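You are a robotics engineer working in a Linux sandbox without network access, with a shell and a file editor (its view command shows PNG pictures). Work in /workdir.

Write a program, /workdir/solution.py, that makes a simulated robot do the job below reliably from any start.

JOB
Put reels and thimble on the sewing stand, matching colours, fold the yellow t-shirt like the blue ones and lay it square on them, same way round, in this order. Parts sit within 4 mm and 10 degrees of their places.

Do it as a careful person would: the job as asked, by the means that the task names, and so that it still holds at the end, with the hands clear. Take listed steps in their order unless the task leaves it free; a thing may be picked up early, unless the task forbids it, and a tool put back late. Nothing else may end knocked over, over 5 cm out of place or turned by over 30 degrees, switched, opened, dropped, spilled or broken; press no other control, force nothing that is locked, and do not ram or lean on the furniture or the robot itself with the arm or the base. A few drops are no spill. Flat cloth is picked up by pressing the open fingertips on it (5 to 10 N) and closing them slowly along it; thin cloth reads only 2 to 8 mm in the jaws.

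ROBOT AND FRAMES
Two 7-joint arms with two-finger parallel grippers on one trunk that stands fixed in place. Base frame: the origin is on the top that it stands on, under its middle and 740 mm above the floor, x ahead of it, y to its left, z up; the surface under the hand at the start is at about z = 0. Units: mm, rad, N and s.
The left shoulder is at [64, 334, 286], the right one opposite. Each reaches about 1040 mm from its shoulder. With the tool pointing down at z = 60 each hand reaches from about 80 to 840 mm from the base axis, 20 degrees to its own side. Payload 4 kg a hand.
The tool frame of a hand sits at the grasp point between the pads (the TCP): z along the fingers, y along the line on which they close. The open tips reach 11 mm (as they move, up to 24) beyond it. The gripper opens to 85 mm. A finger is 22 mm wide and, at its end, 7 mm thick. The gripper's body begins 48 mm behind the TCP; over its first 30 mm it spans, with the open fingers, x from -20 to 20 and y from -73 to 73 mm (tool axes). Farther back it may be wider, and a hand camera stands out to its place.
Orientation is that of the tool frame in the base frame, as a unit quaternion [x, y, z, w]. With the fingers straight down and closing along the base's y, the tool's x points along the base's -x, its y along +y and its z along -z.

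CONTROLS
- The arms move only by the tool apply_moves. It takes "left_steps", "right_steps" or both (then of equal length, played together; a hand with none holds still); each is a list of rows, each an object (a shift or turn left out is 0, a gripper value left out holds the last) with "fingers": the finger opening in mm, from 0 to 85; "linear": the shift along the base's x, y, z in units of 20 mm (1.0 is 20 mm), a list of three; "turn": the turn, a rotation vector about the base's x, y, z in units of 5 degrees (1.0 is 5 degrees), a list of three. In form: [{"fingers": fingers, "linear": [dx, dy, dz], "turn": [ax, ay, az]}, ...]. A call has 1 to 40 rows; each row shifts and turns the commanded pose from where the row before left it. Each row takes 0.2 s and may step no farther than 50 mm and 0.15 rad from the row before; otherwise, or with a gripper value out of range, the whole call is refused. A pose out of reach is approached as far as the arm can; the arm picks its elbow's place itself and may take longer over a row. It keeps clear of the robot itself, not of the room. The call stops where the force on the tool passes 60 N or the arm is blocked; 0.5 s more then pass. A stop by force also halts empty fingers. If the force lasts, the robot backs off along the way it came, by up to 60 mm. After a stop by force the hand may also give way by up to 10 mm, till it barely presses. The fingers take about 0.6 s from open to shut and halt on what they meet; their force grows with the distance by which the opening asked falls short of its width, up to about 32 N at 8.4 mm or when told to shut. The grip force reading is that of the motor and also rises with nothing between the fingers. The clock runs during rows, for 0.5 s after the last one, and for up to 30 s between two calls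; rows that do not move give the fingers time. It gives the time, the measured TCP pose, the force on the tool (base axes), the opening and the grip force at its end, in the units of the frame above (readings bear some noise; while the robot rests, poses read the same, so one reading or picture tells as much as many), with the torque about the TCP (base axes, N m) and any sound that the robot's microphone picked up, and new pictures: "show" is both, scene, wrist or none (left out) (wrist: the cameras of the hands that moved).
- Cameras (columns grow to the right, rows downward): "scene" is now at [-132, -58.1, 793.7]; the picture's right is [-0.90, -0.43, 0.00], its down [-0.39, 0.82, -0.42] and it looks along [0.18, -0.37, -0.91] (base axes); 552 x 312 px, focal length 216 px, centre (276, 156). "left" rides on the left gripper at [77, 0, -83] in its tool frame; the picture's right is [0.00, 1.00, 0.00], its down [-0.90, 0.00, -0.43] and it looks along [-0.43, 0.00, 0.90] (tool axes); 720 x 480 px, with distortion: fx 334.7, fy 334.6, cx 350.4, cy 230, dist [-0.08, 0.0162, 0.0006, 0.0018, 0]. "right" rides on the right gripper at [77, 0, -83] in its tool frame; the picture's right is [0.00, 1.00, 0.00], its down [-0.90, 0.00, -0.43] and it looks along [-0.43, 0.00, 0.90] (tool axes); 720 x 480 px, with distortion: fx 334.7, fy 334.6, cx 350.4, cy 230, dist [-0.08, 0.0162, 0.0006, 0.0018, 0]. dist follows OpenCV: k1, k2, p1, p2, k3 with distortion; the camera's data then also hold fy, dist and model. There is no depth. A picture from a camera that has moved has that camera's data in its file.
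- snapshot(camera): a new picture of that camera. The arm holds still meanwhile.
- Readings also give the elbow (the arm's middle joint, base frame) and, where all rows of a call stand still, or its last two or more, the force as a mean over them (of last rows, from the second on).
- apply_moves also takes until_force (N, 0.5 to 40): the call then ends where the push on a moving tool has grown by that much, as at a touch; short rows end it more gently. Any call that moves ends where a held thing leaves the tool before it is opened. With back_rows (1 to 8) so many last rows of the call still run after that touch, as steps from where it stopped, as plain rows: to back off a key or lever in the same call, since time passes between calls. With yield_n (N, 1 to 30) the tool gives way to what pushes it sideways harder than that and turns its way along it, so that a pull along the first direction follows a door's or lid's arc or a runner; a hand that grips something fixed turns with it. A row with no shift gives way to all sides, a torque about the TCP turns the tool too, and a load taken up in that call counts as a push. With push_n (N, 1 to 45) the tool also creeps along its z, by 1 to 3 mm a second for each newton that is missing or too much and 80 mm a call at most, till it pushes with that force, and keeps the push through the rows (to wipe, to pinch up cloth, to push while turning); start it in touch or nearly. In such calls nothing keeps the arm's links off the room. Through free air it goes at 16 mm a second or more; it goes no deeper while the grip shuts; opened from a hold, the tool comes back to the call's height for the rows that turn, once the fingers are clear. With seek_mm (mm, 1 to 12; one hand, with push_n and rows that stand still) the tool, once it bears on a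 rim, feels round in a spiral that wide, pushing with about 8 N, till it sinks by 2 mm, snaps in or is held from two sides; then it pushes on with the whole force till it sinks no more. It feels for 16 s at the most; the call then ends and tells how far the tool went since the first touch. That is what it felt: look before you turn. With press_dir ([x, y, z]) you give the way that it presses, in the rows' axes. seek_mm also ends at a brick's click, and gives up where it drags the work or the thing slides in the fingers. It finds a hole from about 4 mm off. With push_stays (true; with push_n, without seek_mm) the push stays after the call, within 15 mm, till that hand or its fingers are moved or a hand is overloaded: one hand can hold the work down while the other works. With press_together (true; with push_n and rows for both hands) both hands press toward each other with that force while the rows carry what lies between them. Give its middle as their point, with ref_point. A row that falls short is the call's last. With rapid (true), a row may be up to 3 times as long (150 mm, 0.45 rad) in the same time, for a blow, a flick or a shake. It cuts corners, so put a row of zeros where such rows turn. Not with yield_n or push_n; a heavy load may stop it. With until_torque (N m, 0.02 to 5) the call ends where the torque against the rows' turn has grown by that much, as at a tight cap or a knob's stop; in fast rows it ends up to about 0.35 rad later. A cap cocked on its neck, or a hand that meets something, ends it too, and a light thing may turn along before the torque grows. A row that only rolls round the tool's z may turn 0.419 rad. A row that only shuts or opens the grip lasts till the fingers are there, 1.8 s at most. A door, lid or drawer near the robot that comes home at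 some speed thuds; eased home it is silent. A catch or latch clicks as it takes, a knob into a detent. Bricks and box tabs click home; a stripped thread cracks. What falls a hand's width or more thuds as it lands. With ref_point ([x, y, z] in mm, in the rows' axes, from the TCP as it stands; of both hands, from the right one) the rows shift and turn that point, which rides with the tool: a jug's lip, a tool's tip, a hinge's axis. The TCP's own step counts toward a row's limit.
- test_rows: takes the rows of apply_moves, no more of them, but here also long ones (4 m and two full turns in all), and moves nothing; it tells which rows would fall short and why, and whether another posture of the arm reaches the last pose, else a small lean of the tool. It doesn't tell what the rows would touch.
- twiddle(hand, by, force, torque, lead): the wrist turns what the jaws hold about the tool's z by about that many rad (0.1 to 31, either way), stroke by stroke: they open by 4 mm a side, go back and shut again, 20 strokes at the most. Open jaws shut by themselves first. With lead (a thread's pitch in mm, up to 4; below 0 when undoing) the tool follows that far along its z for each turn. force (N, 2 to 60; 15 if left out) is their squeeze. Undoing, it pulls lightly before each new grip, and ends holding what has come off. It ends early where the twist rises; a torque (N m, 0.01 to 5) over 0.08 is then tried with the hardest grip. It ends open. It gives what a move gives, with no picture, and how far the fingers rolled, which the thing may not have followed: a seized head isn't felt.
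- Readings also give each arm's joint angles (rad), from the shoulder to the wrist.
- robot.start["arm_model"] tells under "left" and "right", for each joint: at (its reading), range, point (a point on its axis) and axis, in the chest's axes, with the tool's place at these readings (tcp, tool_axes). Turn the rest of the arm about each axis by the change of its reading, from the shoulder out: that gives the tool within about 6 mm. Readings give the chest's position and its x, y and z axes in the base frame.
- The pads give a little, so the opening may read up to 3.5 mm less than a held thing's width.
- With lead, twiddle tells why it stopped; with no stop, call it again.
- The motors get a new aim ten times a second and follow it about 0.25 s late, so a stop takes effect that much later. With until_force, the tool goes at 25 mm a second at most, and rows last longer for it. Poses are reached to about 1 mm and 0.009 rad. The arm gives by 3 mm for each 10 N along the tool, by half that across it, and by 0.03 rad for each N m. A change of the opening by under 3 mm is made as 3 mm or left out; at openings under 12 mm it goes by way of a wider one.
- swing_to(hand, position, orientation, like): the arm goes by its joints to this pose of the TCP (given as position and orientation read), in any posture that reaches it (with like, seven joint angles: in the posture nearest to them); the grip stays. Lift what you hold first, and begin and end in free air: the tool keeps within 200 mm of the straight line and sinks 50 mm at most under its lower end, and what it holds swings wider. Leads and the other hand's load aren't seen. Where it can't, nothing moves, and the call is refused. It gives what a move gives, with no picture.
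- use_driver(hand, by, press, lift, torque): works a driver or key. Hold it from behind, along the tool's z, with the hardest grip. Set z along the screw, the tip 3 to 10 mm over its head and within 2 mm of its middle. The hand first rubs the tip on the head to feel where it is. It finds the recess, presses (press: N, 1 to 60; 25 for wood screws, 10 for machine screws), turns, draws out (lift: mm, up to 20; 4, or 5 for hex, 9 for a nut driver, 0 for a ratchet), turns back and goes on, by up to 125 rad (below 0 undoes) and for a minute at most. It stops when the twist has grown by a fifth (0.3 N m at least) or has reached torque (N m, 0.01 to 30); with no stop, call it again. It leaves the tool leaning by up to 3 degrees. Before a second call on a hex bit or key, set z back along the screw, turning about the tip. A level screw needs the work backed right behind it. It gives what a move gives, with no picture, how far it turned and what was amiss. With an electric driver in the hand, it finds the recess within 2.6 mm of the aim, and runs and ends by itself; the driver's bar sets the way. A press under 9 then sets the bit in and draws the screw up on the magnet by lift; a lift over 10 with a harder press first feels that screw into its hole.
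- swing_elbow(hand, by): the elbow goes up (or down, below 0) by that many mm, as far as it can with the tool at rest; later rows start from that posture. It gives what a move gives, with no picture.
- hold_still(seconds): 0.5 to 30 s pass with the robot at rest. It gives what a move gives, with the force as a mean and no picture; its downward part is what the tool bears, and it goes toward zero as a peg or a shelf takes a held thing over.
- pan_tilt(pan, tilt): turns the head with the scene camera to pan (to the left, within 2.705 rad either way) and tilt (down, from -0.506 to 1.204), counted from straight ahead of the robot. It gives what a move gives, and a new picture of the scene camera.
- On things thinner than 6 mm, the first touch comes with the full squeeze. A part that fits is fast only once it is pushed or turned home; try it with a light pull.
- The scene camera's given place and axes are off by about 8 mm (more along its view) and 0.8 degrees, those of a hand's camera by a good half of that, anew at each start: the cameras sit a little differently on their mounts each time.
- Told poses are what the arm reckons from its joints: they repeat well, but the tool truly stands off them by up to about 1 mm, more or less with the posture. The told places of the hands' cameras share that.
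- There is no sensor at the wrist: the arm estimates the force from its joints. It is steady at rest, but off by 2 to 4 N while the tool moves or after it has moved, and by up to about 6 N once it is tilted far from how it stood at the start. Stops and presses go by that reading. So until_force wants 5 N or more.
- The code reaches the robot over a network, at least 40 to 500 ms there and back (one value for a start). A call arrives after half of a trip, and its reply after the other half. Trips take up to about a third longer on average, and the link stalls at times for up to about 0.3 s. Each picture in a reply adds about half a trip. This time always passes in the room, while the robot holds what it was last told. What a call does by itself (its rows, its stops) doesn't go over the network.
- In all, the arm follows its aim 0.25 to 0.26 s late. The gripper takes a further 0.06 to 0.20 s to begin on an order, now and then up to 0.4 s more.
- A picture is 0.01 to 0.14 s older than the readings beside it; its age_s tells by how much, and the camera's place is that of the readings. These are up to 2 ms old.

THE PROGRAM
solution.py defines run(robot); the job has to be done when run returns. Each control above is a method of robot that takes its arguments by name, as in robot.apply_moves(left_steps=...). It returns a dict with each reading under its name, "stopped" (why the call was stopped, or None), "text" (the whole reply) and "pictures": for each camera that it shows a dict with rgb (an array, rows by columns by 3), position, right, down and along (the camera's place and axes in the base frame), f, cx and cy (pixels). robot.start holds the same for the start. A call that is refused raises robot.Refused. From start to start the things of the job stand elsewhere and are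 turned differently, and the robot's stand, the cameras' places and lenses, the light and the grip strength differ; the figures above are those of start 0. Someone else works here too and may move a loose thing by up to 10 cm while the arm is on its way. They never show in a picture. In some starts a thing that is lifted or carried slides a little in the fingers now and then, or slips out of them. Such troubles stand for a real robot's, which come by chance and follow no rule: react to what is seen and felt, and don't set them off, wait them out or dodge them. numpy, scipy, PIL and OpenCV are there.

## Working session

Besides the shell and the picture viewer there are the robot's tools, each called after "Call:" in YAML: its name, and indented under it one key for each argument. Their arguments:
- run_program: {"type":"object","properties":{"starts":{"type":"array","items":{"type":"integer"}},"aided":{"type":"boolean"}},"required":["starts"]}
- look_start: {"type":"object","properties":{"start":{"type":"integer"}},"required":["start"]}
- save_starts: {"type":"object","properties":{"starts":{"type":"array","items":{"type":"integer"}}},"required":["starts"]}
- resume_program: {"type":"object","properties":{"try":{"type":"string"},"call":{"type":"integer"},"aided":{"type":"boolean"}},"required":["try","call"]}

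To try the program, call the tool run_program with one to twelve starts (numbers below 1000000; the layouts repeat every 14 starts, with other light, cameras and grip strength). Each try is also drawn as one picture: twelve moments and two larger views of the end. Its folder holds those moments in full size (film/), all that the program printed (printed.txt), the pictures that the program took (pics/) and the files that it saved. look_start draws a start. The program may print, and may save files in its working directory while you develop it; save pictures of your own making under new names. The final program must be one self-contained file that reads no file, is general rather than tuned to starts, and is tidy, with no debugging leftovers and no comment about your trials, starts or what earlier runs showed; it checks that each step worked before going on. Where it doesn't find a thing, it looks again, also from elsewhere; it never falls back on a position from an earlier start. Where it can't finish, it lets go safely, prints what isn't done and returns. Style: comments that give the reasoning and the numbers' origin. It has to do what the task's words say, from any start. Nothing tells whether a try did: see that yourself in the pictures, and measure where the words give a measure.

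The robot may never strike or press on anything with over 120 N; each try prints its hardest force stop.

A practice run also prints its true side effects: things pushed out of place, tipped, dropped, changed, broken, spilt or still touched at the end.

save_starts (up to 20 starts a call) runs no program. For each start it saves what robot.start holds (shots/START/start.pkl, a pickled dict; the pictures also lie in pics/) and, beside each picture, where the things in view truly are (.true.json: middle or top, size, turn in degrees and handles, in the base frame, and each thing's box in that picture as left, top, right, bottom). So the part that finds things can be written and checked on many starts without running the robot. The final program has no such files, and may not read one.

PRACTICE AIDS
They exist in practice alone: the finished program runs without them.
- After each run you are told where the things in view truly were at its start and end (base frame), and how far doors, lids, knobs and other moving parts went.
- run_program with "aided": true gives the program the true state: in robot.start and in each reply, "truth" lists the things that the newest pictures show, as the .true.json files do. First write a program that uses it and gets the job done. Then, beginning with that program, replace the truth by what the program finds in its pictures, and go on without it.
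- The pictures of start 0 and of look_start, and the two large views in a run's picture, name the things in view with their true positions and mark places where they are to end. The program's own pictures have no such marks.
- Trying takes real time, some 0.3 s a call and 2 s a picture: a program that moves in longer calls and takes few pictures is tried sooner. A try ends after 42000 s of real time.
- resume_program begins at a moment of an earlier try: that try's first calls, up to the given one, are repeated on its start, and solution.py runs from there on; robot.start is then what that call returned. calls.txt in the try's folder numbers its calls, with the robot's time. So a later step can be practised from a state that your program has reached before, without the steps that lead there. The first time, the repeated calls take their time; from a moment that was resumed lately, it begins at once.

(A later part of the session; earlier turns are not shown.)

```bash
cd /workdir && cat src/b_motion.py
```

```text
# ---------------------------------------------------------------- the arms

TIP = 24.0          # shut fingertips reach this far beyond the TCP (data sheet)
BITE = 17.0         # pinched cloth sits this far beyond the TCP, just inside the tips

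# A waypoint: the point `reach` mm along the fingers goes to p.  R is the wished
# orientation; `firm` weighs it about the tool's x, y and z, so that a hand that
# is far out or close to its own base may lean where the step allows it.
# On the way there the wrist may `unwind` from its stop by a whole turn.
Key = namedtuple("Key", "p R fingers firm reach unwind", defaults=(None, None, (1, 1, 1), 0.0, True))
EXACT = (40, 40, 40)


def finger_reach(opening):
    """How far the tips stand beyond the TCP: they swing on an arc, from 24 mm shut to 11 mm open."""
    return TIP - 13.0 * (opening / 85.0) ** 2.5


def on_mast(z):
    """The middle of the head's mast, which leans back by 1 in 5 (measured in pictures)."""
    return (12 - 0.2 * z) * X + z * UP


class Arm:
    """Kinematics from robot.start["arm_model"], with balls for the arm's bulk."""

    # (link, height in the upright arm above the shoulder, radius), sized from pictures of the arm
    LINK_BALLS = ((1, 105, 50), (1, 210, 48), (2, 315, 48), (2, 421, 58),
                  (3, 525, 46), (3, 630, 42), (4, 735, 48), (5, 810, 42))
    # (x, y, z in the tool frame, radius): flange, its sensor head, gripper body,
    # knuckles, hand camera and, last, the fingers
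    TOOL_BALLS = ((0, 0, -165, 44), (55, 25, -165, 24), (55, -25, -165, 24), (-35, 0, -125, 30),
                  (0, 0, -100, 42), (0, 42, -62, 24), (0, -42, -62, 24), (82, 0, -93, 28),
                  (0, 0, -25, 24), (0, 0, 8, 15))

    def __init__(self, hand, model, chest):
        self.side = SIDE[hand]
        self.limits = np.array(model["range"], float)
        self.rest = np.array(model["at"], float)
        self.points = np.array(model["point"]) + chest
        self.cross = np.array([np.cross(np.eye(3), a) for a in unit(model["axis"])])
        self.tcp = np.array(model["tcp"]) + chest
        self.axes = Rot.from_matrix(np.array(model["tool_axes"]).T).as_matrix()
        self.shoulder = at(self.points[0], self.points[1, 2])
        R, t = (a[0] for a in self._links(np.zeros((1, 7))))
        self.link = np.array([b[0] for b in self.LINK_BALLS] + [6] * len(self.TOOL_BALLS))
        self.radius = np.array([b[-1] for b in self.LINK_BALLS + self.TOOL_BALLS], float)
        # The room kept from the other arm: the robot's own guard stops two links 22 mm apart, two hands 5 mm apart.
        self.berth = self.radius + np.where(self.link < 6, 32, 14)
        self.centres = np.array([R[k].T @ (self.shoulder + h * UP - t[k]) for k, h, _ in self.LINK_BALLS]
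                                + [self.tcp + self.axes @ b[:3] for b in self.TOOL_BALLS])

    def _links(self, Q):
        angle = (Q - self.rest)[:, :, None, None]
        R = np.eye(3) + np.sin(angle) * self.cross + (1 - np.cos(angle)) * (self.cross @ self.cross)
        t = self.points[..., None] - R @ self.points[..., None]
        for k in range(1, 7):
            t[:, k] = R[:, k - 1] @ t[:, k] + t[:, k - 1]
            R[:, k] = R[:, k - 1] @ R[:, k]
        return R, t[..., 0]

    def poses(self, Q):
        """TCP, tool axes and ball centres for each row of joint angles."""
        R, t = self._links(Q)
        balls = (R[:, self.link] @ self.centres[..., None])[..., 0] + t[:, self.link]
        return R[:, 6] @ self.tcp + t[:, 6], R[:, 6] @ self.axes, balls

    def pose(self, q):
        return tuple(a[0] for a in self.poses(q[None]))

    def elbow_up(self, tcp, R):
        """Closed-form posture with the elbow on top; it ignores the links' 12 mm offsets."""
        upper, fore, hand = (norm(a - b) for a, b in ((self.points[3], self.points[1]),
                                                      (self.points[5], self.points[3]),
                                                      (self.tcp, self.points[5])))
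        wrist = tcp - hand * R[:, 2] - self.shoulder
        bend = np.arccos(np.clip((wrist @ wrist - upper ** 2 - fore ** 2) / (2 * upper * fore), -0.8, 0.9))
        lift = (np.arctan2(norm(wrist[:2]), wrist[2])
                - np.arctan2(fore * np.sin(bend), upper + fore * np.cos(bend)))
        W = turn(Y, -lift - bend) @ turn(UP, -bearing(wrist)) @ R * (-1, -1, 1)
        q = vec(-self.side * bearing(wrist), lift, 0, bend, self.side * np.arctan2(W[1, 2], W[0, 2]),
                np.arccos(np.clip(W[2, 2], -1, 1)), self.side * np.arctan2(W[2, 1], -W[2, 0]))
        return np.clip(q, *self.limits.T)


class Room:
    """What the arms keep off: the top, upright cylinders on it, and walls."""

    def __init__(self, arms):
        # x, y, radius, height: the foot of the head's mast with its bracket, and the arms' feet
        self.fixed = [(-40, 0, 35, 120), (25, 0, 45, 120)] + [(*a.shoulder[:2], 55, 340) for a in arms]
        self.things = {}
        self.low, self.high = vec(-2000, -2000), vec(2000, 2000)

    def gap(self, points, without=None):
        posts = np.array(self.fixed + [c for name, group in self.things.items() if name != without for c in group], float)
        out = norm(points[..., None, :2] - posts[:, :2]) - posts[:, 2]
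        over = points[..., None, 2] - posts[:, 3]
        gap = np.hypot(np.maximum(out, 0), np.maximum(over, 0)) + np.minimum(np.maximum(out, over), 0)
        walls = np.minimum(points[..., :2] - self.low, self.high - points[..., :2])
        return np.minimum(np.minimum(gap.min(-1), walls.min(-1)), norm(points - on_mast(points[..., 2:])) - 28)


class Body:
    """The robot's newest readings, and moves through waypoints for one hand or both."""

    CLEARANCE = 14.0
    # Kept from each joint's ends, because the robot places the elbow a little
    # differently from this model.  The upper arm stays off the vertical, the
    # elbow off the stretched arm, and the wrist bends one way only.
    SPARE = np.array([(0.3, 0.3), (2.42, 0.3), (0.5, 0.5), (0.35, 0.1), (0.3, 0.3), (2.4, 0.1), (0.2, 0.2)])

    def __init__(self, robot):
        self.robot = robot
        self.state = dict(robot.start)
        chest = vec(*self.state["chest position"])
        self.arm = {h: Arm(h, self.state["arm_model"][h], chest) for h in HANDS}
        self.room = Room(self.arm.values())
        self.jammed, self.missed = set(), {h: [] for h in HANDS}

    def call(self, control, **arguments):
        reply = getattr(self.robot, control)(**arguments)
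        self.state.update(reply)
        return reply

    def position(self, hand, reach=0.0):
        return vec(*self.state[hand + "_position"]) + reach * self.axes(hand)[:, 2]

    def axes(self, hand):
        return Rot.from_quat(self.state[hand + "_orientation"]).as_matrix()

    def joints(self, hand):
        return vec(*self.state[hand + "_joint angles"])

    def opening(self, hand):
        return self.state[hand + "_grip_width"]

    def force(self, hand):
        return vec(*self.state[hand + "_ft_force"])

    def _strain(self, hand, Q, key, other):
        """Weighted misfits of the postures Q for a waypoint; `other` holds the other arm's balls."""
        arm = self.arm[hand]
        tcp, R, balls = arm.poses(Q)
        twist = Rot.from_matrix(key.R.T @ R).as_rotvec()
        low, high = arm.limits[:, 0] + self.SPARE[:, 0], arm.limits[:, 1] - self.SPARE[:, 1]
        gap = self.room.gap(balls)
        gap[:, :-2] = np.minimum(gap[:, :-2], balls[:, :-2, 2] + 6)
        gap[:, [0, -2, -1]] = np.inf  # the arm is joined to its foot, and the fingers are meant to touch
        tool = slice(len(arm.LINK_BALLS), None)
        own = norm(balls[:, tool, None] - balls[:, None, :3]) - arm.radius[:3]
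        gap[:, tool] = np.minimum(gap[:, tool], own.min(-1))
        crowding = [np.maximum(self.CLEARANCE + arm.radius - gap, 0)]
        if other is not None:
            apart = (norm(balls[:, :, None] - other) - arm.berth).min(-1)
            crowding.append(np.maximum(arm.berth - apart, 0))
        return np.hstack([0.5 * (tcp + key.reach * R[:, :, 2] - key.p), twist * key.firm,
                          30 * (np.maximum(Q - high, 0) + np.minimum(Q - low, 0)),
                          1.5 * Q[:, 2:3] * (0.25 + np.abs(np.sin(Q[:, 1:2]))), 0.12 * np.hstack(crowding)])

    def _settle(self, hand, q, key, other, rounds):
        """Damped Gauss-Newton steps on the strain; gives the posture and its cost."""
        probe = np.vstack([np.zeros(7), 1e-4 * np.eye(7)])
        shares = vec(0, 0.1, 0.3, 0.6, 1)[:, None]
        for _ in range(rounds):
            strain = self._strain(hand, q + probe, key, other)
            slope = (strain[1:] - strain[0]) / 1e-4
            step = -np.linalg.solve(slope @ slope.T + 0.02 * np.eye(7), slope @ strain[0])
            trials = q + shares * step * min(1, 0.4 / (np.abs(step).max() + 1e-9))
            # The position weighs so much that each trial is first pulled back onto it.
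            tcp, R, _ = self.arm[hand].poses(trials)
            aim = strain[0, :3] + (trials - q) @ slope[:, :3]
            trials += (aim - 0.5 * (tcp + key.reach * R[:, :, 2] - key.p)) @ np.linalg.pinv(slope[:, :3], 0.02)
            costs = (self._strain(hand, trials, key, other) ** 2).sum(1)
            q, cost = trials[costs.argmin()], costs.min()
            if costs[0] - cost < 1e-4:
                break
        return q, cost

    def posture(self, hand, key, near=None, other=None, rounds=20):
        """The best posture for a waypoint and its cost: about the square of the lean it needs, in rad."""
        seeds = [self.arm[hand].elbow_up(key.p - key.reach * key.R[:, 2], key.R)]
        if near is not None and np.abs(near - seeds[0]).max() > 0.7:
            seeds = [near] + seeds * bool(key.unwind or np.abs(near - seeds[0]).max() < np.pi)
        found = [self._settle(hand, q, key, other, rounds) for q in seeds]
        travel = [0 if near is None else 0.01 * norm(q - near) ** 2 for q, _ in found]
        return found[np.argmin([cost + way for (_, cost), way in zip(found, travel)])]

    def balls(self, hand, q=None):
        return self.arm[hand].pose(self.joints(hand) if q is None else q)[2]

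    def _postures(self, starts, keys):
        """Postures of both arms at a waypoint for each hand that moves, and what they cost."""
        ends, costs = dict(starts), {}
        for h in keys:
            ends[h] = self.posture(h, keys[h], starts[h])[0]
        if len(keys) == 2:  # each arm gives way by half
            ends = {h: (q + self._settle(h, q, keys[h], self.balls(OTHER[h], ends[OTHER[h]]), 4)[0]) / 2 for h, q in ends.items()}
        for h in list(keys) * len(keys):
            ends[h], costs[h] = self._settle(h, ends[h], keys[h], self.balls(OTHER[h], ends[OTHER[h]]), 6)
        return ends, sum(costs.values())

    def effort(self, ways, bound=np.inf):
        """How awkward a plan is, up to a bound."""
        postures, total = {h: self.joints(h) for h in HANDS}, 0.0
        for keys in zip(*ways.values()):
            if total > bound:
                break
            ends, cost = self._postures(postures, dict(zip(ways, keys)))
            travel = max(np.abs(ends[h] - postures[h]).max() for h in ways)
            total += cost + 0.01 * travel ** 2 + 0.003 * sum(ends[h][6] ** 2 for h in ways)
            postures = ends
        return total

    def _leg(self, starts, keys, step):
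        """Postures, row by row, on the straight way from the postures `starts` to a waypoint for each hand."""
        ends = self._postures(starts, keys)[0]
        ways, count = {}, 1
        for h, key in keys.items():
            tcp, R, _ = self.arm[h].pose(starts[h])
            p, spin = tcp + key.reach * R[:, 2], turn_between(R, self.arm[h].pose(ends[h])[1])
            # The shortest turn may run the wrist into its stop; then the joints show the way.
            halfway = self.arm[h].pose((starts[h] + ends[h]) / 2)[1]
            by_joints = norm(turn_between(turn(spin, norm(spin) / 2) @ R, halfway)) > 0.5
            ways[h] = p, R, spin, by_joints
            angle = np.abs(ends[h] - starts[h]).max() if by_joints else norm(spin)
            count = int(max(count, np.ceil(norm(key.p - p) / step), np.ceil(angle / 0.13)))
        now, track = dict(starts), []
        for done in range(count):
            share = (done + 1) / count
            for h, (p, R, spin, by_joints) in ways.items():
                wish = (self.arm[h].pose(starts[h] + share * (ends[h] - starts[h]))[1] if by_joints
                        else turn(spin, share * norm(spin)) @ R)
                key = keys[h]._replace(p=p + share * (keys[h].p - p), R=wish, firm=np.maximum(keys[h].firm, 3))
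                now[h] = self._settle(h, now[h] + (ends[h] - now[h]) / (count - done), key,
                                      self.balls(OTHER[h], now[OTHER[h]]), 3)[0]
            track.append(dict(now))
        return track

    def rows(self, ways, step=45.0):
        """Rows for apply_moves that take each hand through its list of waypoints."""
        postures = {h: self.joints(h) for h in HANDS}
        last = {h: (self.position(h), self.axes(h)) for h in ways}
        rows = {h: [] for h in ways}
        for keys in zip(*ways.values()):
            keys = {h: k if k.R is not None else k._replace(R=last[h][1]) for h, k in zip(ways, keys)}
            origin = {h: last[h][0] + k.reach * last[h][1][:, 2] for h, k in keys.items()}
            track = self._leg(postures, keys, step)
            for index, postures in enumerate(track):
                steps = {}
                for h, key in keys.items():
                    R = self.arm[h].pose(postures[h])[1]
                    if index == len(track) - 1 and norm(turn_between(R, key.R)) < 0.01:
                        R = key.R
                    tcp = origin[h] + (index + 1) / len(track) * (key.p - origin[h]) - key.reach * R[:, 2]
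                    steps[h] = tcp - last[h][0], turn_between(last[h][1], R)
                    last[h] = tcp, R
                # A row may step 50 mm and 0.15 rad, in units of 20 mm and 5 degrees.
                parts = int(max(max(norm(s) / 49.5, norm(w) / 0.149) for s, w in steps.values())) + 1
                for h, (shift, spin) in steps.items():
                    row = {"linear": (shift / parts / 20).tolist(), "turn": (np.degrees(spin) / parts / 5).tolist()}
                    if keys[h].fingers is not None:
                        row["fingers"] = float(keys[h].fingers)
                    rows[h] += [row] * parts
        return rows

    def play(self, rows, show="none", **options):
        """Runs rows, at most 40 or about 70 degrees of turning to a call; a stop not asked for is a trouble.
        The reply lists under "short" the hands that fell behind, which ends the rows too."""
        count = len(next(iter(rows.values())))
        turning = max(sum(norm(row.get("turn", [0])) for row in r) for r in rows.values())
        for some in np.array_split(np.arange(count), max(-(-count // 40), round(turning / 14))):
            for hand in rows if turning > 1 else ():
                self.raise_elbow(hand)
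            aims = {h: self.position(h) + 20 * sum(vec(*r[k].get("linear", [0])) for k in some) for h, r in rows.items()}
            reply = self.call("apply_moves", **{h + "_steps": [r[k] for k in some] for h, r in rows.items()},
                              show=show if some[-1] == count - 1 else "none", **options)
            short = [h for h in rows if norm(self.position(h) - aims[h]) > 25]
            if reply["stopped"]:
                self.jammed.update(h for h in rows if "blocked" in reply["stopped"])
                if "until_force" not in options and "push_n" not in options:
                    raise Trouble(reply["stopped"])
            if reply["stopped"] or short:
                break
        return {**reply, "short": short}

    def raise_elbow(self, hand, limit=0.42):
        """Turns of the tool swing the elbow sideways, while the plans count on it being within 10 cm of the top."""
        q = self.joints(hand)
        if abs(q[2]) * (0.25 + abs(np.sin(q[1]))) > limit:
            self.call("swing_elbow", hand=hand, by=150)
            q = self.joints(hand)
            if q[1] < 0 and abs(q[2]) > 1.2:
                self.jammed.add(hand)
                raise Trouble(f"the {hand} elbow went up on the far side of its shoulder")

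    def move(self, ways, step=45.0, **options):
        """Takes each hand through its waypoints.  If one falls behind, an elbow may be in its way."""
        ways = {h: [way] if isinstance(way, Key) else way for h, way in ways.items()}
        for elbows in ((), HANDS):
            for hand in elbows:
                self.raise_elbow(hand, 0.12)
            reply = self.play(self.rows(ways, step), **options)
            if not reply["short"]:
                return reply
        for hand in reply["short"]:
            self.jammed.add(hand)
            self.missed[hand].append(ways[hand][-1].p)
        raise Trouble(f"the {hand} hand did not get where it should")

    def _snags(self, hand, way):
        """How deep the arm would cut into a margin of 6 mm around anything, row by row."""
        arm, postures, depths = self.arm[hand], {h: self.joints(h) for h in HANDS}, []
        other = self.balls(OTHER[hand])
        for key in way:
            for postures in self._leg(postures, {hand: key}, 45.0):
                balls = self.balls(hand, postures[hand])
                gap = np.minimum(self.room.gap(balls), (norm(balls[:, None] - other) - arm.berth).min(1))
                # The robot's own guard stops a hand some 35 mm sooner at the foot of its arm.
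                foot = norm(balls[:, :2] - arm.shoulder[:2]) - 90 + np.maximum(balls[:, 2] - 340, 0)
                gap[len(arm.LINK_BALLS):] = np.minimum(gap, foot)[len(arm.LINK_BALLS):]
                cramped = 0.05 * max(230 - norm(balls[-1, :2] - arm.shoulder[:2]), 0)  # the arm is folded up tight there
                depths.append(np.maximum(arm.radius + 6 - gap, 0)[1:].max() + cramped)
        return depths

    def travel(self, hand, *keys, **options):
        """A move that goes round whatever stands in the straight way to its first waypoint."""
        here, goal = self.position(hand), keys[0].p
        halfway = self.arm[hand].pose((self.joints(hand) + self.posture(hand, keys[0])[0]) / 2)
        aside, best = unit(np.cross(UP, goal - here)), ([], self._snags(hand, keys[:1]))
        vias = [at(halfway[0], max(here[2], goal[2])), at(halfway[0], 380)]
        for via in vias + [(here + goal) / 2 + d * aside + 40 * UP for d in (110, -110, 240, -240)]:
            if any(best[1]):
                detour = [Key(via, halfway[1], keys[0].fingers)]
                best = min(best, (detour, self._snags(hand, detour + [keys[0]])), key=lambda way: sum(way[1]))
        if max(best[1]) > max(best[1][0], min(best[1][-1], 35), 16):  # the balls are 10 mm bulkier than the arm
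            self.missed[hand].append(keys[-1].p)
            raise Trouble(f"there is no free way for the {hand} hand")
        return self.move({hand: best[0] + list(keys)}, **options)

    def rest(self, hand, outward=0.1, reach=450, height=380):
        way = toward(SIDE[hand] * outward)
        return Key(at(self.arm[hand].shoulder + reach * way, height), tool_axes(-UP, way))

    def make_way(self, hand, keys):
        """Takes the other arm out of the room that this one needs at these waypoints."""
        other, radius = OTHER[hand], self.arm[hand].radius
        needed = np.array([self.balls(hand, self.posture(hand, key)[0]) for key in keys])

        def gap(q):
            return (norm(needed[:, :, None] - self.balls(other, q)) - radius - radius[:, None]).min()

        if gap(None) < 110:
            rests = [self.rest(other, a, *place) for a in (-0.3, 0.1, 0.5, 0.9) for place in ((300, 450), (450, 380))]
            costs = [cost + max(130 - gap(q), 0) / 100 + 0.01 * norm(q - self.joints(other))
                     for q, cost in (self.posture(other, rest, other=self.balls(hand)) for rest in rests)]
            self.travel(other, rests[np.argmin(costs)])

    def unjam(self):
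        """Brings an arm that rows could not move on back to rest by its joints."""
        while self.jammed:
            hand = self.jammed.pop()
            rest = self.rest(hand)
            for _ in range(3):
                away = 26 * UP + sum(20 * unit(at(self.position(hand) - p))
                                     for p in (self.arm[hand].shoulder, self.position(OTHER[hand])))
                self.call("apply_moves", **{hand + "_steps": [{"linear": (away / 20).tolist()}] * 2})
                with suppress(self.robot.Refused):
                    self.call("swing_to", hand=hand, position=rest.p.tolist(), like=self.posture(hand, rest)[0].tolist(),
                              orientation=Rot.from_matrix(rest.R).as_quat().tolist())
                    break

    def persist(self, step):
        """Does a step, and does it anew after a trouble."""
        for _ in range(3):
            self.unjam()
            with suppress(Trouble):
                return step()
        raise Trouble("the arms do not get free")

    def shift(self, shifts, step=45.0, fingers=None, **options):
        """A straight move of each hand by its own vector, without a turn."""
        count = int(max(norm(s) for s in shifts.values()) / step) + 1
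        grip = {} if fingers is None else {"fingers": float(fingers)}
        return self.play({h: [{"linear": (s / count / 20).tolist(), **grip}] * count
                          for h, s in shifts.items()}, **options)

    def grip(self, hands, *openings):
        """Takes the fingers through the openings given, a row for each."""
        return self.play({h: [{"fingers": float(w)} for w in openings] for h in hands})
```

```bash
cd /workdir && cat exp/c6.py src/z_dev.py tools/mk.sh src/y_run.py
```

```text
_run = run
def run(robot):
    LIMIT[0] = SECONDS
    n = int(os.getcwd().split('start')[-1]); k = STARTS.index(n); last = ['heap']; cycle = [0]; variant(k, 0); out = []
    def wrap_(cls, name):
        def deco(g): f = getattr(cls, name); setattr(cls, name, lambda *a, **kw: g(f, *a, **kw))
        return deco
    @wrap_(Eyes, '__init__')
    def _(f, s, *a): globals()['EYES'] = s; f(s, *a)
    @wrap_(Sewing, 'run')
    def _(f, s, **kw): r = f(s, **kw); out.append(r); return r
    for name in [n for n in ('grab', 'spread', 'flatten', 'halve', 'finish', 'push', 'pat') if hasattr(Folding, n)]:
        @wrap_(Folding, name)
        def _(f, *a, name=name, **kw):
            log('   STAGE', name, round(time.time() - T0), PRM if name in ('halve', 'finish') else ''); last[0] = name; out.append(name[:2] + str(round((time.time() - T0) / 60)))
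            try: return f(*a, **kw)
            except Trouble as e: last[0] = 'after'; out.append('!' + str(e)[:40]); raise
    @wrap_(Folding, 'look')
    def _(f, s):
        SPY.tag = last[0]; SPY.extra['brink'] = s.brink
        try: return f(s)
        finally: SPY.tag = ''; SPY.shirt()
    @wrap_(Folding, 'neat')
    def _(f, s, leeway):
        SPY.tag = 'end'; r = f(s, leeway); t = SPY.shirt(); SPY.tag = 'aside'; out.append(('NEAT' if r else 'untidy') + (str(round(t['top_z'])) if t else ''))
        if leeway < 0.1 or not r:
            with suppress(Trouble):
                for a in ASIDES: s.scene.look_at(placed((0, -95, 55), s.pile), 0.8, 300, [a])
            cycle[0] += 1; variant(k, cycle[0])
            r = r and (not AGAIN or n % 14 in (5, 10) or time.time() - T0 > SECONDS - 2400)
        SPY.tag = ''; return r
    try: _run(Spy(robot))
    except TimeUp: out.append('TimeUp')
    except Exception: out.append(traceback.format_exc()[-500:])
    finally: print(k, round(SPY.t), round(time.time() - T0), *out)
def variant(k, c):
    PRM['aim'] = ((215, -30), (200, -20))[(k + c) % 2]; PRM['open'] = (36, 46)[(k // 2 + c) % 2]
SECONDS, AGAIN, ASIDES = 8400, True, (-1.0, 1.2)
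STARTS = [47, 66, 49, 67, 60, 78, 45, 57, 65, 58, 188, 42]


# ================= development only
import os, time, json, builtins, pickle, traceback
np.set_printoptions(precision=1, suppress=True, linewidth=160)
_LOG = []
def log(*a):
    if not os.path.exists('.link'): return builtins.print(*a)
    if not _LOG: _LOG.append(open('log.txt', 'w'))
    builtins.print(*a, file=_LOG[0], flush=True)
T0 = time.time(); LIMIT = [1e9]
class TimeUp(BaseException): pass
class Spy:
    def __init__(s, robot):
        s._r = robot; s.start = robot.start; s.Refused = robot.Refused; s.n = 0; s.k = 0; s.truth = {}; s.t = robot.start.get('time_s', 0); s.tag = ''; s.st = {}; s.extra = {}
        if 'left_position' not in s.start: s.start = dict(s.start, **{k: v for k, v in robot.hold_still(seconds=0.5).items() if k != 'pictures'})
        if 'arm_model' not in s.start: s.start = dict(s.start, arm_model=ARM_MODEL)
        s.note(s.start); globals()['SPY'] = s
    def note(s, r):
        s.st.update({k: v for k, v in r.items() if k.startswith(('left_', 'right_', 'head'))})
        for t in r.get('truth', []):
            if t['name'] == 'folded blue t-shirt' and t['centre'][2] < 20: continue
            s.truth[t['name']] = t
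    def shirt(s):
        t = s.truth.get('yellow t-shirt')
        if t: log('   SHIRT', np.int_(t['own_corners']).tolist(), np.int_(t['neck']).tolist(), t['lies_open'], t['top_z'])
        return t
    def __getattr__(s, name):
        def f(**kw):
            t = time.time(); s.n += 1
            if t - T0 > LIMIT[0]: raise TimeUp()
            try: r = getattr(s._r, name)(**kw)
            except s.Refused as e:
                log(f'#{s.n} {name} REFUSED', e); raise
            s.note(r); who = [f.name for f in traceback.extract_stack()[:-1] if f.name not in ('call', 'play', 'move', 'shift', 'grip', 'snap', 'travel', 'look', '<listcomp>', '<dictcomp>', '<lambda>')][-1]
            hs = [h for h in HANDS if h + '_steps' in kw or kw.get('hand') == h]
            extra = [l[:170] for l in r['text'].split('\n') if not l.startswith(('time_s', 'left_', 'right_', 'chest', 'head', 'taken', 'stopped')) and 'joints allow' not in l]
            if 'time_s' in r:
                n = len(kw.get(hs[0] + '_steps', [])) if hs else ''
                log(f"#{s.n} {who}{'' if name == 'apply_moves' else ':' + name} {n} t{r['time_s']:.0f} +{r['time_s'] - s.t:.1f} r{time.time() - t:.0f}",
                    *[f"{h[0]}:{np.round(r[h + '_position']).astype(int).tolist()} w{r[h + '_grip_width']} F{r[h + '_ft_force']} q{np.round(r[h + '_joint angles'], 1).tolist()}".replace(', ', ',') for h in hs],
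                    (r['stopped'] or '').replace('the force on the tool changed by as much as was asked', 'TOUCH').split('; the commanded')[0][:150], extra or '')
                s.t = r['time_s']
            for cam, pic in r['pictures'].items():
                s.k += 1; nm = f'v{s.k:03d}_{cam}_{s.tag or who}'
                cv2.imwrite(nm + '.png', pic['rgb'][..., ::-1]); log(f'#{s.n} pic', nm)
                json.dump(dict(cam={k: (v.tolist() if hasattr(v, 'tolist') else v) for k, v in pic.items() if k != 'rgb'}, truth=s.truth, call=s.n, st=s.st, **s.extra, **({'fix': {h: EYES.fix[h].tolist() for h in HANDS}} if 'EYES' in globals() else {})), open(nm + '.json', 'w'))
            return r
        return f
ARM_MODEL = {'left': {'at': [0.83671, 0.64839, 0.11659, 0.72867, -0.07138, 1.76732, 2.38377], 'range': [[-3.05433, 3.05433], [-2.19911, 2.19911], [-3.05433, 3.05433], [0.03491, 2.53073], [-3.05433, 3.05433], [-2.04204, 2.04204], [-3.05433, 3.05433]], 'point': [[60.0, 330.0, -128.3], [64.0, 333.6, 0.0], [153.8, 243.5, 167.7], [234.6, 144.5, 335.0], [378.8, -0.6, 375.2], [454.2, -72.2, 395.9], [454.1, -72.3, 228.4]], 'axis': [[0.0, 0.0, -1.0], [0.7425, 0.6699, 0.0], [0.4045, -0.4484, 0.7971], [0.6754, 0.7341, 0.0702], [0.7124, -0.6741, 0.1952], [0.6872, 0.7264, 0.0002], [0.0001, 0.0002, -1.0]], 'slides': [False, False, False, False, False, False, False], 'tcp': [454.1, -72.2, 86.4], 'tool_axes': [[-1.0, -0.0001, -0.0001], [-0.0001, 1.0, 0.0002], [0.0001, 0.0002, -1.0]]}, 'right': {'at': [-1.35577, 0.4105, 0.31556, 1.40848, -0.12531, 1.34355, -1.46398], 'range': [[-3.05433, 3.05433], [-2.19911, 2.19911], [-3.05433, 3.05433], [0.03491, 2.53073], [-3.05433, 3.05433], [-2.04204, 2.04204], [-3.05433, 3.05433]], 'point': [[60.0, -330.0, -128.3], [54.7, -331.1, 0.0], [66.4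, -414.5, 192.9], [90.6, -497.0, 385.1], [75.7, -699.4, 337.1], [65.1, -802.1, 313.2], [64.9, -801.9, 145.7]], 'axis': [[0.0, 0.0, 1.0], [0.977, 0.2133, 0.0], [-0.0851, 0.3899, -0.9169], [0.9895, -0.0752, -0.1238], [0.1019, 0.9688, 0.2261], [0.9946, -0.1041, -0.0022], [0.0021, -0.001, 1.0]], 'slides': [False, False, False, False, False, False, False], 'tcp': [64.6, -801.8, 3.7], 'tool_axes': [[-1.0, -0.0025, 0.0021], [-0.0025, 1.0, 0.001], [-0.0021, 0.001, -1.0]]}}
def PEEK(tag):
    if os.path.exists('.link'):
        old, SPY.tag = SPY.tag, tag; SPY.snapshot(camera='scene'); SPY.tag = old; SPY.shirt()
#!/bin/bash
# mk.sh exp files... : development build
cd /workdir; cat src/[a-y]_*.py src/z_dev.py "$@" > solution.py; python3 -m py_compile solution.py && echo built


# ---------------------------------------------------------------- the job

def run(robot):
    scene = Scene(robot)
    parts, folded = [*THREADS, "thimble"], False
    try:
        sewing = Sewing(scene, scene.body.persist(scene.explore))
        parts = sewing.run()
        if sewing.stand:
            scene.body.room.things["stand"] = [(*sewing.stand.middle[:2], 72, 80)]  # cloth keeps a wider berth than fingers
        folded = Folding(scene).run()
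        parts = sewing.run(doubt=True)  # the shirt may have brushed the stand
    except (Trouble, robot.Refused) as trouble:
        print("Stopped:", trouble)
    if parts:
        print("Not on the stand:", ", ".join(name if name == "thimble" else name + " reel" for name in parts))
    if not folded:
        print("The yellow t-shirt does not lie folded on the pile.")
```

```bash
cd /workdir && for s in 47 78; do echo == $s; n=$(grep -n "TROUBLE" runs/026_start$s/log.txt | grep -v "not to be seen" | tail -1 | cut -d: -f1); sed -n "$((n-22)),$((n+22))p" runs/026_start$s/log.txt | cut -c1-330; done
```

```text
== 47
#407 survey 7 t1074 +2.9 r3 l:[330,633,420] w85.3 F[0.9,-0.9,0.3] q[-0.6,0.3,0.2,1.1,0.1,1.9,0.8] r:[330,58,420] w85.3 F[-1.7,-0.2,0.4] q[0.6,0.6,-0.7,0.8,0.2,1.9,-1.1]  ['stops so far: 1']
#407 pic v169_right_after
#407 pic v170_left_after
#408 raise_elbow:swing_elbow 0 t1076 +2.3 r2 r:[330,58,421] w85.3 F[-1.9,-0.9,-0.3] q[0.8,0.5,-0.2,0.8,-0.1,1.9,-1.0]  ['right hand out of reach, approached as far as the arm can: row 1', 'stops so far: 1']
#409 overlook 17 t1081 +5.0 r4 l:[106,-10,380] w85.3 F[1.3,0.3,0.6] q[0.9,0.3,-0.8,1.4,0.2,1.8,-1.7] r:[104,-292,380] w85.3 F[-2.4,0.0,-0.4] q[-0.1,-0.1,0.2,2.0,-0.2,2.0,0.3]  ['stops so far: 1']
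#409 pic v171_right_after
#409 pic v172_left_after
   SHIRT [[505, 160, -704], [451, 117, -717], [293, 83, -734], [457, 285, -737]] [370, 204, -739] 0.26 -663.0
   TROUBLE a shirt is not to be seen
#410 put_down 1 t1084 +2.5 r2 l:[104,-12,380] w29.6 F[1.4,-0.9,0.9] q[0.9,0.3,-0.8,1.4,0.2,1.8,-1.7] r:[105,-292,380] w30.0 F[-2.5,0.1,-0.4] q[-0.1,-0.1,0.2,2.0,-0.2,2.0,0.3]  ['stops so far: 1']
#411 let_go 1 t1084 +0.8 r1 l:[104,-12,380] w29.6 F[1.3,-0.9,0.8] q[0.9,0.3,-0.8,1.4,0.2,1.8,-1.7] r:[105,-292,380] w30.0 F[-2.4,0.0,-0.4] q[-0.1,-0.1,0.2,2.0,-0.2,2.0,0.3]  ['stops so far: 1']
#412 let_go 3 t1086 +1.2 r1 l:[105,-15,407] w30.0 F[1.6,0.4,1.3] q[0.9,0.3,-0.8,1.3,0.2,1.8,-1.7] r:[113,-296,398] w30.0 F[-0.5,-0.6,-0.6] q[0.2,-0.1,0.4,2.0,-0.2,2.1,0.2]  ['right hand out of reach, approached as far as the arm can: row 1 (row 1: joint 6 at its end (1 is at the shoulder); short by 5.0 mm and 0.0 rad)', 'stops s
#413 raise_elbow:swing_elbow 0 t1087 +1.5 r1 l:[105,-15,407] w30.0 F[1.6,-0.3,0.7] q[1.0,0.3,-0.6,1.3,0.1,1.8,-1.6]  ['left hand out of reach, approached as far as the arm can: row 1', 'stops so far: 1']
#414 survey 14 t1089 +1.6 r2 l:[113,-3,407] w85.3 F[0.9,0.9,0.7] q[1.0,0.3,-0.6,1.3,0.1,1.8,-1.5] r:[115,-296,397] w85.3 F[-2.2,1.1,-1.2] q[0.4,-0.1,0.6,2.0,-0.2,2.1,0.2]  ["right hand out of reach, approached as far as the arm can: row 1 (row 1: the arm would meet the robot's body; short by 5.0 mm and 0.07 rad)", 'stops so far:
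#414 pic v173_right_after
#414 pic v174_left_after
#415 raise_elbow:swing_elbow 0 t1090 +1.1 r1 l:[113,-3,407] w85.3 F[0.7,0.6,0.9] q[1.0,0.3,-0.6,1.3,0.1,1.8,-1.5]  ['left hand out of reach, approached as far as the arm can: row 1', 'stops so far: 1']
#416 raise_elbow:swing_elbow 0 t1091 +1.0 r1 r:[115,-296,397] w85.3 F[-2.2,1.0,-1.2] q[0.4,-0.1,0.6,2.0,-0.2,2.1,0.2]  ['right hand out of reach, approached as far as the arm can: row 1', 'stops so far: 1']
#417 survey 11 t1092 +1.3 r2 l:[122,11,407] w85.3 F[1.7,1.1,1.6] q[1.0,0.3,-0.5,1.3,0.1,1.9,-1.5] r:[124,-293,398] w85.3 F[-1.5,0.2,0.3] q[0.6,-0.1,0.8,2.0,-0.2,2.1,0.1] stopped in row 1 (right hand): the arm was blocked (arm near the robot's body) ['stops so far: 2']
#417 pic v175_right_after
#417 pic v176_left_after
   SHIRT [[505, 160, -704], [451, 117, -717], [293, 83, -734], [457, 285, -737]] [370, 204, -739] 0.26 -663.0
   TROUBLE stopped in row 1 (right hand): the arm was blocked (arm near the robot's body); the commanded pose is now the measured one
#418 put_down 1 t1094 +1.6 r1 l:[122,11,407] w30.0 F[1.4,1.2,1.6] q[1.0,0.3,-0.5,1.3,0.1,1.9,-1.5] r:[124,-293,398] w30.0 F[-1.4,0.1,0.2] q[0.6,-0.1,0.8,2.0,-0.2,2.1,0.1]  ['stops so far: 2']
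#419 let_go 1 t1094 +0.9 r1 l:[122,11,407] w30.0 F[1.6,1.2,1.6] q[1.0,0.3,-0.5,1.3,0.1,1.9,-1.5] r:[124,-294,398] w30.0 F[-1.4,0.1,0.2] q[0.6,-0.1,0.8,2.0,-0.2,2.1,0.1]  ['stops so far: 2']
#420 let_go 3 t1095 +0.8 r1 l:[122,6,434] w30.0 F[0.1,0.1,-0.2] q[1.0,0.3,-0.5,1.2,0.1,1.9,-1.5] r:[124,-293,398] w30.0 F[-1.4,0.2,0.2] q[0.6,-0.1,0.8,2.0,-0.2,2.1,0.1]  ["right hand out of reach, approached as far as the arm can: row 1 (row 1: the arm would meet the robot's body; short by 24.0 mm and 0.0 rad)", 'stops so far: 2
#421 unjam 2 t1096 +0.9 r1 r:[124,-294,398] w30.0 F[-1.5,0.2,0.2] q[0.6,-0.1,0.8,2.0,-0.2,2.1,0.1]  ["right hand out of reach, approached as far as the arm can: row 1 (row 1: the arm would meet the robot's body; short by 33.0 mm and 0.0 rad)", 'stops so far: 2']
#422 unjam:swing_to 0 t1099 +2.8 r2 r:[508,-375,379] w30.0 F[-1.2,0.8,0.1] q[-0.1,0.3,0.0,1.2,0.0,1.6,0.0]  ['stops so far: 2']
#423 unjam 2 t1101 +2.0 r1 l:[108,0,466] w30.0 F[0.9,0.7,1.2] q[1.3,0.3,-0.2,1.1,0.0,2.1,-1.5]  ['left hand out of reach, approached as far as the arm can: row 2 (row 2: joint 6 at its end (1 is at the shoulder); short by 21.0 mm and 0.0 rad)', 'stops so far: 2']
#424 unjam:swing_to 0 t1106 +5.0 r4 l:[508,375,380] w30.0 F[1.4,-0.6,1.0] q[-0.1,0.3,0.0,1.2,-0.0,1.6,0.0]  ['stops so far: 2']
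#425 survey 6 t1108 +2.1 r2 l:[329,346,420] w85.3 F[1.7,0.4,0.2] q[-0.2,0.2,0.0,1.4,-0.2,2.0,0.2] r:[329,-226,420] w85.3 F[-1.1,0.4,0.3] q[0.1,0.2,-0.1,1.4,-0.2,1.9,-0.3]  ['stops so far: 2']
#425 pic v177_right_after
#425 pic v178_left_after
#426 survey 7 t1111 +3.0 r3 l:[330,633,420] w85.3 F[1.4,-0.3,1.9] q[-0.6,0.3,0.2,1.1,0.1,1.9,0.8] r:[331,58,420] w85.3 F[-1.5,1.1,-0.2] q[0.7,0.5,-0.2,0.8,-0.1,1.9,-1.0]  ['stops so far: 2']
#426 pic v179_right_after
#426 pic v180_left_after
#427 overlook 17 t1116 +5.4 r5 l:[105,-12,381] w85.3 F[0.8,-0.4,1.0] q[0.9,0.3,-0.8,1.4,0.2,1.8,-1.7] r:[103,-290,380] w85.3 F[-0.7,1.6,0.2] q[-0.2,-0.1,0.1,2.0,-0.2,2.0,0.3]  ['stops so far: 2']
#427 pic v181_right_after
#427 pic v182_left_after
   SHIRT [[505, 160, -704], [451, 117, -717], [293, 83, -734], [457, 285, -737]] [370, 204, -739] 0.26 -663.0
   TROUBLE a shirt is not to be seen
#428 put_down 1 t1119 +2.5 r2 l:[104,-12,380] w29.6 F[1.1,-0.2,1.6] q[0.9,0.3,-0.8,1.4,0.2,1.8,-1.7] r:[103,-290,380] w30.0 F[-0.8,1.6,0.1] q[-0.2,-0.1,0.1,2.0,-0.2,2.0,0.3]  ['stops so far: 2']
#429 let_go 1 t1120 +0.8 r1 l:[104,-12,380] w29.6 F[0.9,-0.2,1.6] q[0.9,0.3,-0.8,1.4,0.2,1.8,-1.7] r:[103,-290,380] w30.0 F[-0.8,1.6,0.1] q[-0.2,-0.1,0.1,2.0,-0.2,2.0,0.3]  ['stops so far: 2']
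#430 let_go 3 t1121 +0.9 r1 l:[104,-16,406] w29.6 F[1.0,-0.7,0.8] q[0.9,0.3,-0.8,1.3,0.2,1.8,-1.7] r:[110,-295,394] w30.0 F[-1.7,0.2,0.7] q[-0.2,-0.1,0.1,2.0,-0.2,2.1,0.3]  ['right hand out of reach, approached as far as the arm can: row 1 (row 1: joint 6 at its end (1 is at the shoulder); short by 8.0 mm and 0.0 rad)', 'stops s
#431 raise_elbow:swing_elbow 0 t1122 +1.5 r1 l:[105,-15,407] w29.6 F[1.5,-0.4,0.5] q[1.0,0.3,-0.6,1.3,0.1,1.8,-1.6]  ['left hand out of reach, approached as far as the arm can: row 1', 'stops so far: 2']
== 78
#424 survey 8 t1219 +2.6 r2 l:[184,-374,413] w85.1 F[0.0,2.4,-1.7] q[1.0,0.9,-0.5,0.5,-0.2,1.5,-2.0] r:[170,-771,426] w85.1 F[-1.8,0.7,1.1] q[-1.2,0.2,0.4,1.3,-0.3,1.6,1.6]  
#425 raise_elbow:swing_elbow 0 t1221 +1.8 r1 l:[185,-374,413] w85.1 F[0.1,1.5,-1.5] q[1.0,0.9,-0.4,0.5,-0.3,1.5,-2.0]  ['left hand out of reach, approached as far as the arm can: row 1']
#426 survey 7 t1224 +3.1 r3 l:[330,-104,419] w85.1 F[1.3,1.9,-1.5] q[0.8,0.6,-0.4,0.7,0.1,2.0,-1.1] r:[329,-683,420] w85.1 F[-0.7,0.3,1.6] q[-0.7,0.4,0.3,1.0,0.0,1.8,1.0]  
#426 pic v205_right_after
#426 pic v206_left_after
#427 survey 7 t1227 +3.4 r3 l:[330,184,420] w85.1 F[-0.1,1.9,-1.1] q[0.2,0.2,-0.3,1.3,-0.0,1.9,-0.5] r:[330,-394,420] w85.1 F[0.1,0.8,2.5] q[-0.3,0.2,0.1,1.4,-0.2,2.0,0.4]  
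#427 pic v207_right_after
#427 pic v208_left_after
#428 overlook 12 t1232 +4.5 r3 l:[172,-305,394] w85.1 F[0.1,3.1,-3.2] q[0.9,0.6,-0.4,1.0,-0.5,1.3,-1.8] r:[173,-682,394] w85.1 F[-1.5,-0.4,1.5] q[-1.0,0.2,0.5,1.4,-0.2,1.7,1.5]  
#429 overlook 11 t1235 +3.3 r3 l:[93,-548,382] w85.1 F[0.5,3.4,-2.0] q[1.3,1.0,-0.2,0.4,-0.5,1.0,-2.3] r:[93,-828,381] w85.1 F[0.6,0.5,2.5] q[-1.5,0.4,0.5,1.3,-0.6,1.5,2.0]  
#429 pic v209_right_after
#429 pic v210_left_after
   SHIRT [[514, -87, -703], [526, -76, -738], [482, -231, -708], [321, -146, -739]] [411, -163, -735] 0.24 -634.0
   TROUBLE a shirt is not to be seen
#430 put_down 1 t1238 +2.8 r2 l:[93,-548,381] w29.7 F[0.5,3.8,-2.0] q[1.3,1.0,-0.2,0.4,-0.5,1.0,-2.3] r:[93,-827,381] w29.7 F[0.1,0.8,2.3] q[-1.5,0.4,0.5,1.3,-0.6,1.5,2.0]  
#431 let_go 1 t1239 +1.0 r1 l:[93,-548,381] w29.7 F[0.6,3.7,-2.0] q[1.3,1.0,-0.2,0.4,-0.5,1.0,-2.3] r:[93,-827,381] w29.7 F[0.1,0.8,2.2] q[-1.5,0.4,0.5,1.3,-0.6,1.5,2.0]  
#432 let_go 3 t1240 +1.4 r1 l:[102,-529,411] w29.7 F[1.0,2.5,-1.5] q[1.3,1.0,-0.2,0.4,-0.5,1.0,-2.3] r:[79,-822,430] w29.7 F[-1.7,-0.7,0.6] q[-1.5,0.4,0.5,1.2,-0.6,1.6,1.9]  ['left hand out of reach, approached as far as the arm can: row 2 (row 2: the arm would meet the other arm; short by 10.0 mm and 0.0 rad)']
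#433 survey 8 t1242 +2.1 r1 l:[103,-528,411] w84.8 F[-0.5,2.8,-2.5] q[1.3,1.0,-0.2,0.4,-0.5,1.0,-2.3] r:[86,-818,430] w84.8 F[-1.5,-0.6,1.6] q[-1.6,0.3,0.3,1.2,-0.6,1.6,1.9]  ['left hand out of reach, approached as far as the arm can: row 1 (row 1: the arm would meet the other arm; short by 13.0 mm and 0.122 rad)']
#434 raise_elbow:swing_elbow 0 t1244 +1.1 r1 l:[103,-528,411] w84.8 F[-0.5,2.7,-2.6] q[1.3,1.0,-0.2,0.4,-0.5,1.0,-2.3]  ['left hand out of reach, approached as far as the arm can: row 1']
#435 raise_elbow:swing_elbow 0 t1245 +1.1 r1 r:[86,-818,430] w84.8 F[-1.6,-0.6,1.5] q[-1.6,0.3,0.3,1.2,-0.6,1.6,1.9]  ['right hand out of reach, approached as far as the arm can: row 1']
#436 survey 8 t1246 +1.6 r1 l:[103,-528,411] w84.8 F[-0.5,2.7,-2.5] q[1.3,1.0,-0.2,0.4,-0.5,1.0,-2.3] r:[94,-813,430] w84.8 F[-1.2,-0.3,1.0] q[-1.7,0.3,0.2,1.3,-0.5,1.5,1.8]  ['left hand out of reach, approached as far as the arm can: row 1 (row 1: the arm would meet the other arm; short by 15.0 mm and 0.14 rad)']
   SHIRT [[514, -87, -703], [526, -76, -738], [482, -231, -708], [321, -146, -739]] [411, -163, -735] 0.24 -634.0
   TROUBLE the right hand did not get where it should
#437 put_down 1 t1248 +1.6 r1 l:[103,-528,411] w30.5 F[-0.5,2.7,-2.5] q[1.3,1.0,-0.2,0.4,-0.5,1.0,-2.3] r:[94,-813,430] w30.5 F[-1.3,-0.6,0.5] q[-1.7,0.3,0.2,1.3,-0.5,1.5,1.8]  
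#438 let_go 1 t1249 +1.0 r1 l:[103,-528,411] w30.5 F[-0.5,2.8,-2.5] q[1.3,1.0,-0.2,0.4,-0.5,1.0,-2.3] r:[94,-813,430] w30.5 F[-1.3,-0.7,0.5] q[-1.7,0.3,0.2,1.3,-0.5,1.5,1.8]  
#439 let_go 3 t1250 +1.6 r1 l:[123,-491,468] w30.5 F[0.2,2.6,-2.3] q[1.2,0.9,-0.2,0.4,-0.5,1.1,-2.3] r:[73,-803,504] w30.5 F[-0.8,-0.2,1.8] q[-1.7,0.3,0.2,1.0,-0.5,1.8,1.8]  
#440 unjam 2 t1252 +1.7 r1 l:[129,-490,505] w30.5 F[1.3,2.3,-2.5] q[1.3,1.0,-0.2,0.0,-0.5,1.4,-2.4]  ['left hand out of reach, approached as far as the arm can: row 2 (row 2: joint 4 at its end (1 is at the shoulder); short by 16.0 mm and 0.0 rad)']
#441 unjam:swing_to 0 t1260 +8.0 r5 l:[508,375,379] w30.5 F[0.9,2.3,-0.4] q[-0.1,0.3,-0.0,1.2,0.0,1.6,-0.0]  
#442 unjam 2 t1263 +2.8 r2 r:[61,-871,550] w30.5 F[0.4,-0.5,0.0] q[-1.9,0.6,-0.3,0.3,-0.3,2.1,1.5]  ['right hand out of reach, approached as far as the arm can: row 2 (row 2: joint 6 at its end (1 is at the shoulder); short by 12.0 mm and 0.0 rad)']
#443 unjam:swing_to 0 t1268 +5.5 r4 r:[507,-375,380] w30.5 F[-1.1,0.2,0.6] q[-0.1,0.3,-0.0,1.2,0.0,1.6,-0.0]  
#444 survey 12 t1272 +4.0 r4 l:[331,-103,422] w85.1 F[0.1,1.5,-1.4] q[0.8,0.6,-0.3,0.7,0.0,2.0,-1.1] r:[331,-680,420] w84.8 F[-0.4,0.3,2.5] q[-0.7,0.4,0.2,1.0,0.1,1.8,0.9]  
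#444 pic v211_right_after
#444 pic v212_left_after
#445 survey 7 t1276 +3.5 r3 l:[330,182,420] w85.1 F[0.9,1.5,-1.4] q[0.3,0.2,-0.2,1.3,-0.1,1.9,-0.5] r:[330,-393,421] w84.8 F[-1.7,0.4,1.3] q[-0.4,0.2,0.0,1.4,-0.2,2.0,0.4]  
#445 pic v213_right_after
#445 pic v214_left_after
#446 overlook 23 t1283 +6.8 r5 l:[93,-551,382] w85.1 F[1.0,3.7,-1.4] q[1.3,1.0,-0.1,0.4,-0.6,1.0,-2.2] r:[92,-834,381] w84.8 F[-1.0,0.4,0.5] q[-1.3,0.2,0.5,1.5,-0.5,1.2,1.9]  
#446 pic v215_right_after
#446 pic v216_left_after
   SHIRT [[514, -87, -703], [526, -76, -738], [482, -231, -708], [321, -146, -739]] [411, -163, -735] 0.24 -634.0
   TROUBLE a shirt is not to be seen
#447 put_down 1 t1286 +2.8 r2 l:[92,-551,381] w29.7 F[0.5,2.8,-2.5] q[1.3,1.0,-0.1,0.4,-0.6,1.0,-2.2] r:[92,-834,381] w30.5 F[-1.1,0.5,0.4] q[-1.3,0.2,0.5,1.5,-0.5,1.2,1.9]  
#448 let_go 1 t1287 +1.0 r1 l:[92,-551,380] w29.7 F[0.3,3.1,-1.9] q[1.3,1.0,-0.2,0.4,-0.6,1.0,-2.2] r:[92,-834,381] w30.5 F[-0.9,0.5,0.6] q[-1.3,0.2,0.5,1.5,-0.5,1.2,1.9]  
#449 let_go 3 t1288 +1.6 r1 l:[112,-514,436] w29.7 F[0.6,2.8,-1.9] q[1.3,0.9,-0.2,0.5,-0.6,1.0,-2.2] r:[79,-815,456] w30.5 F[-1.0,-0.3,1.1] q[-1.3,0.2,0.5,1.3,-0.4,1.4,1.8]  
#450 survey 10 t1291 +3.1 r2 l:[162,-421,433] w84.8 F[1.1,2.9,-1.5] q[1.1,0.9,-0.4,0.4,-0.4,1.4,-1.9] r:[137,-785,448] w85.1 F[-1.0,-0.8,0.5] q[-1.1,0.2,0.5,1.2,-0.3,1.5,1.6]  
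```

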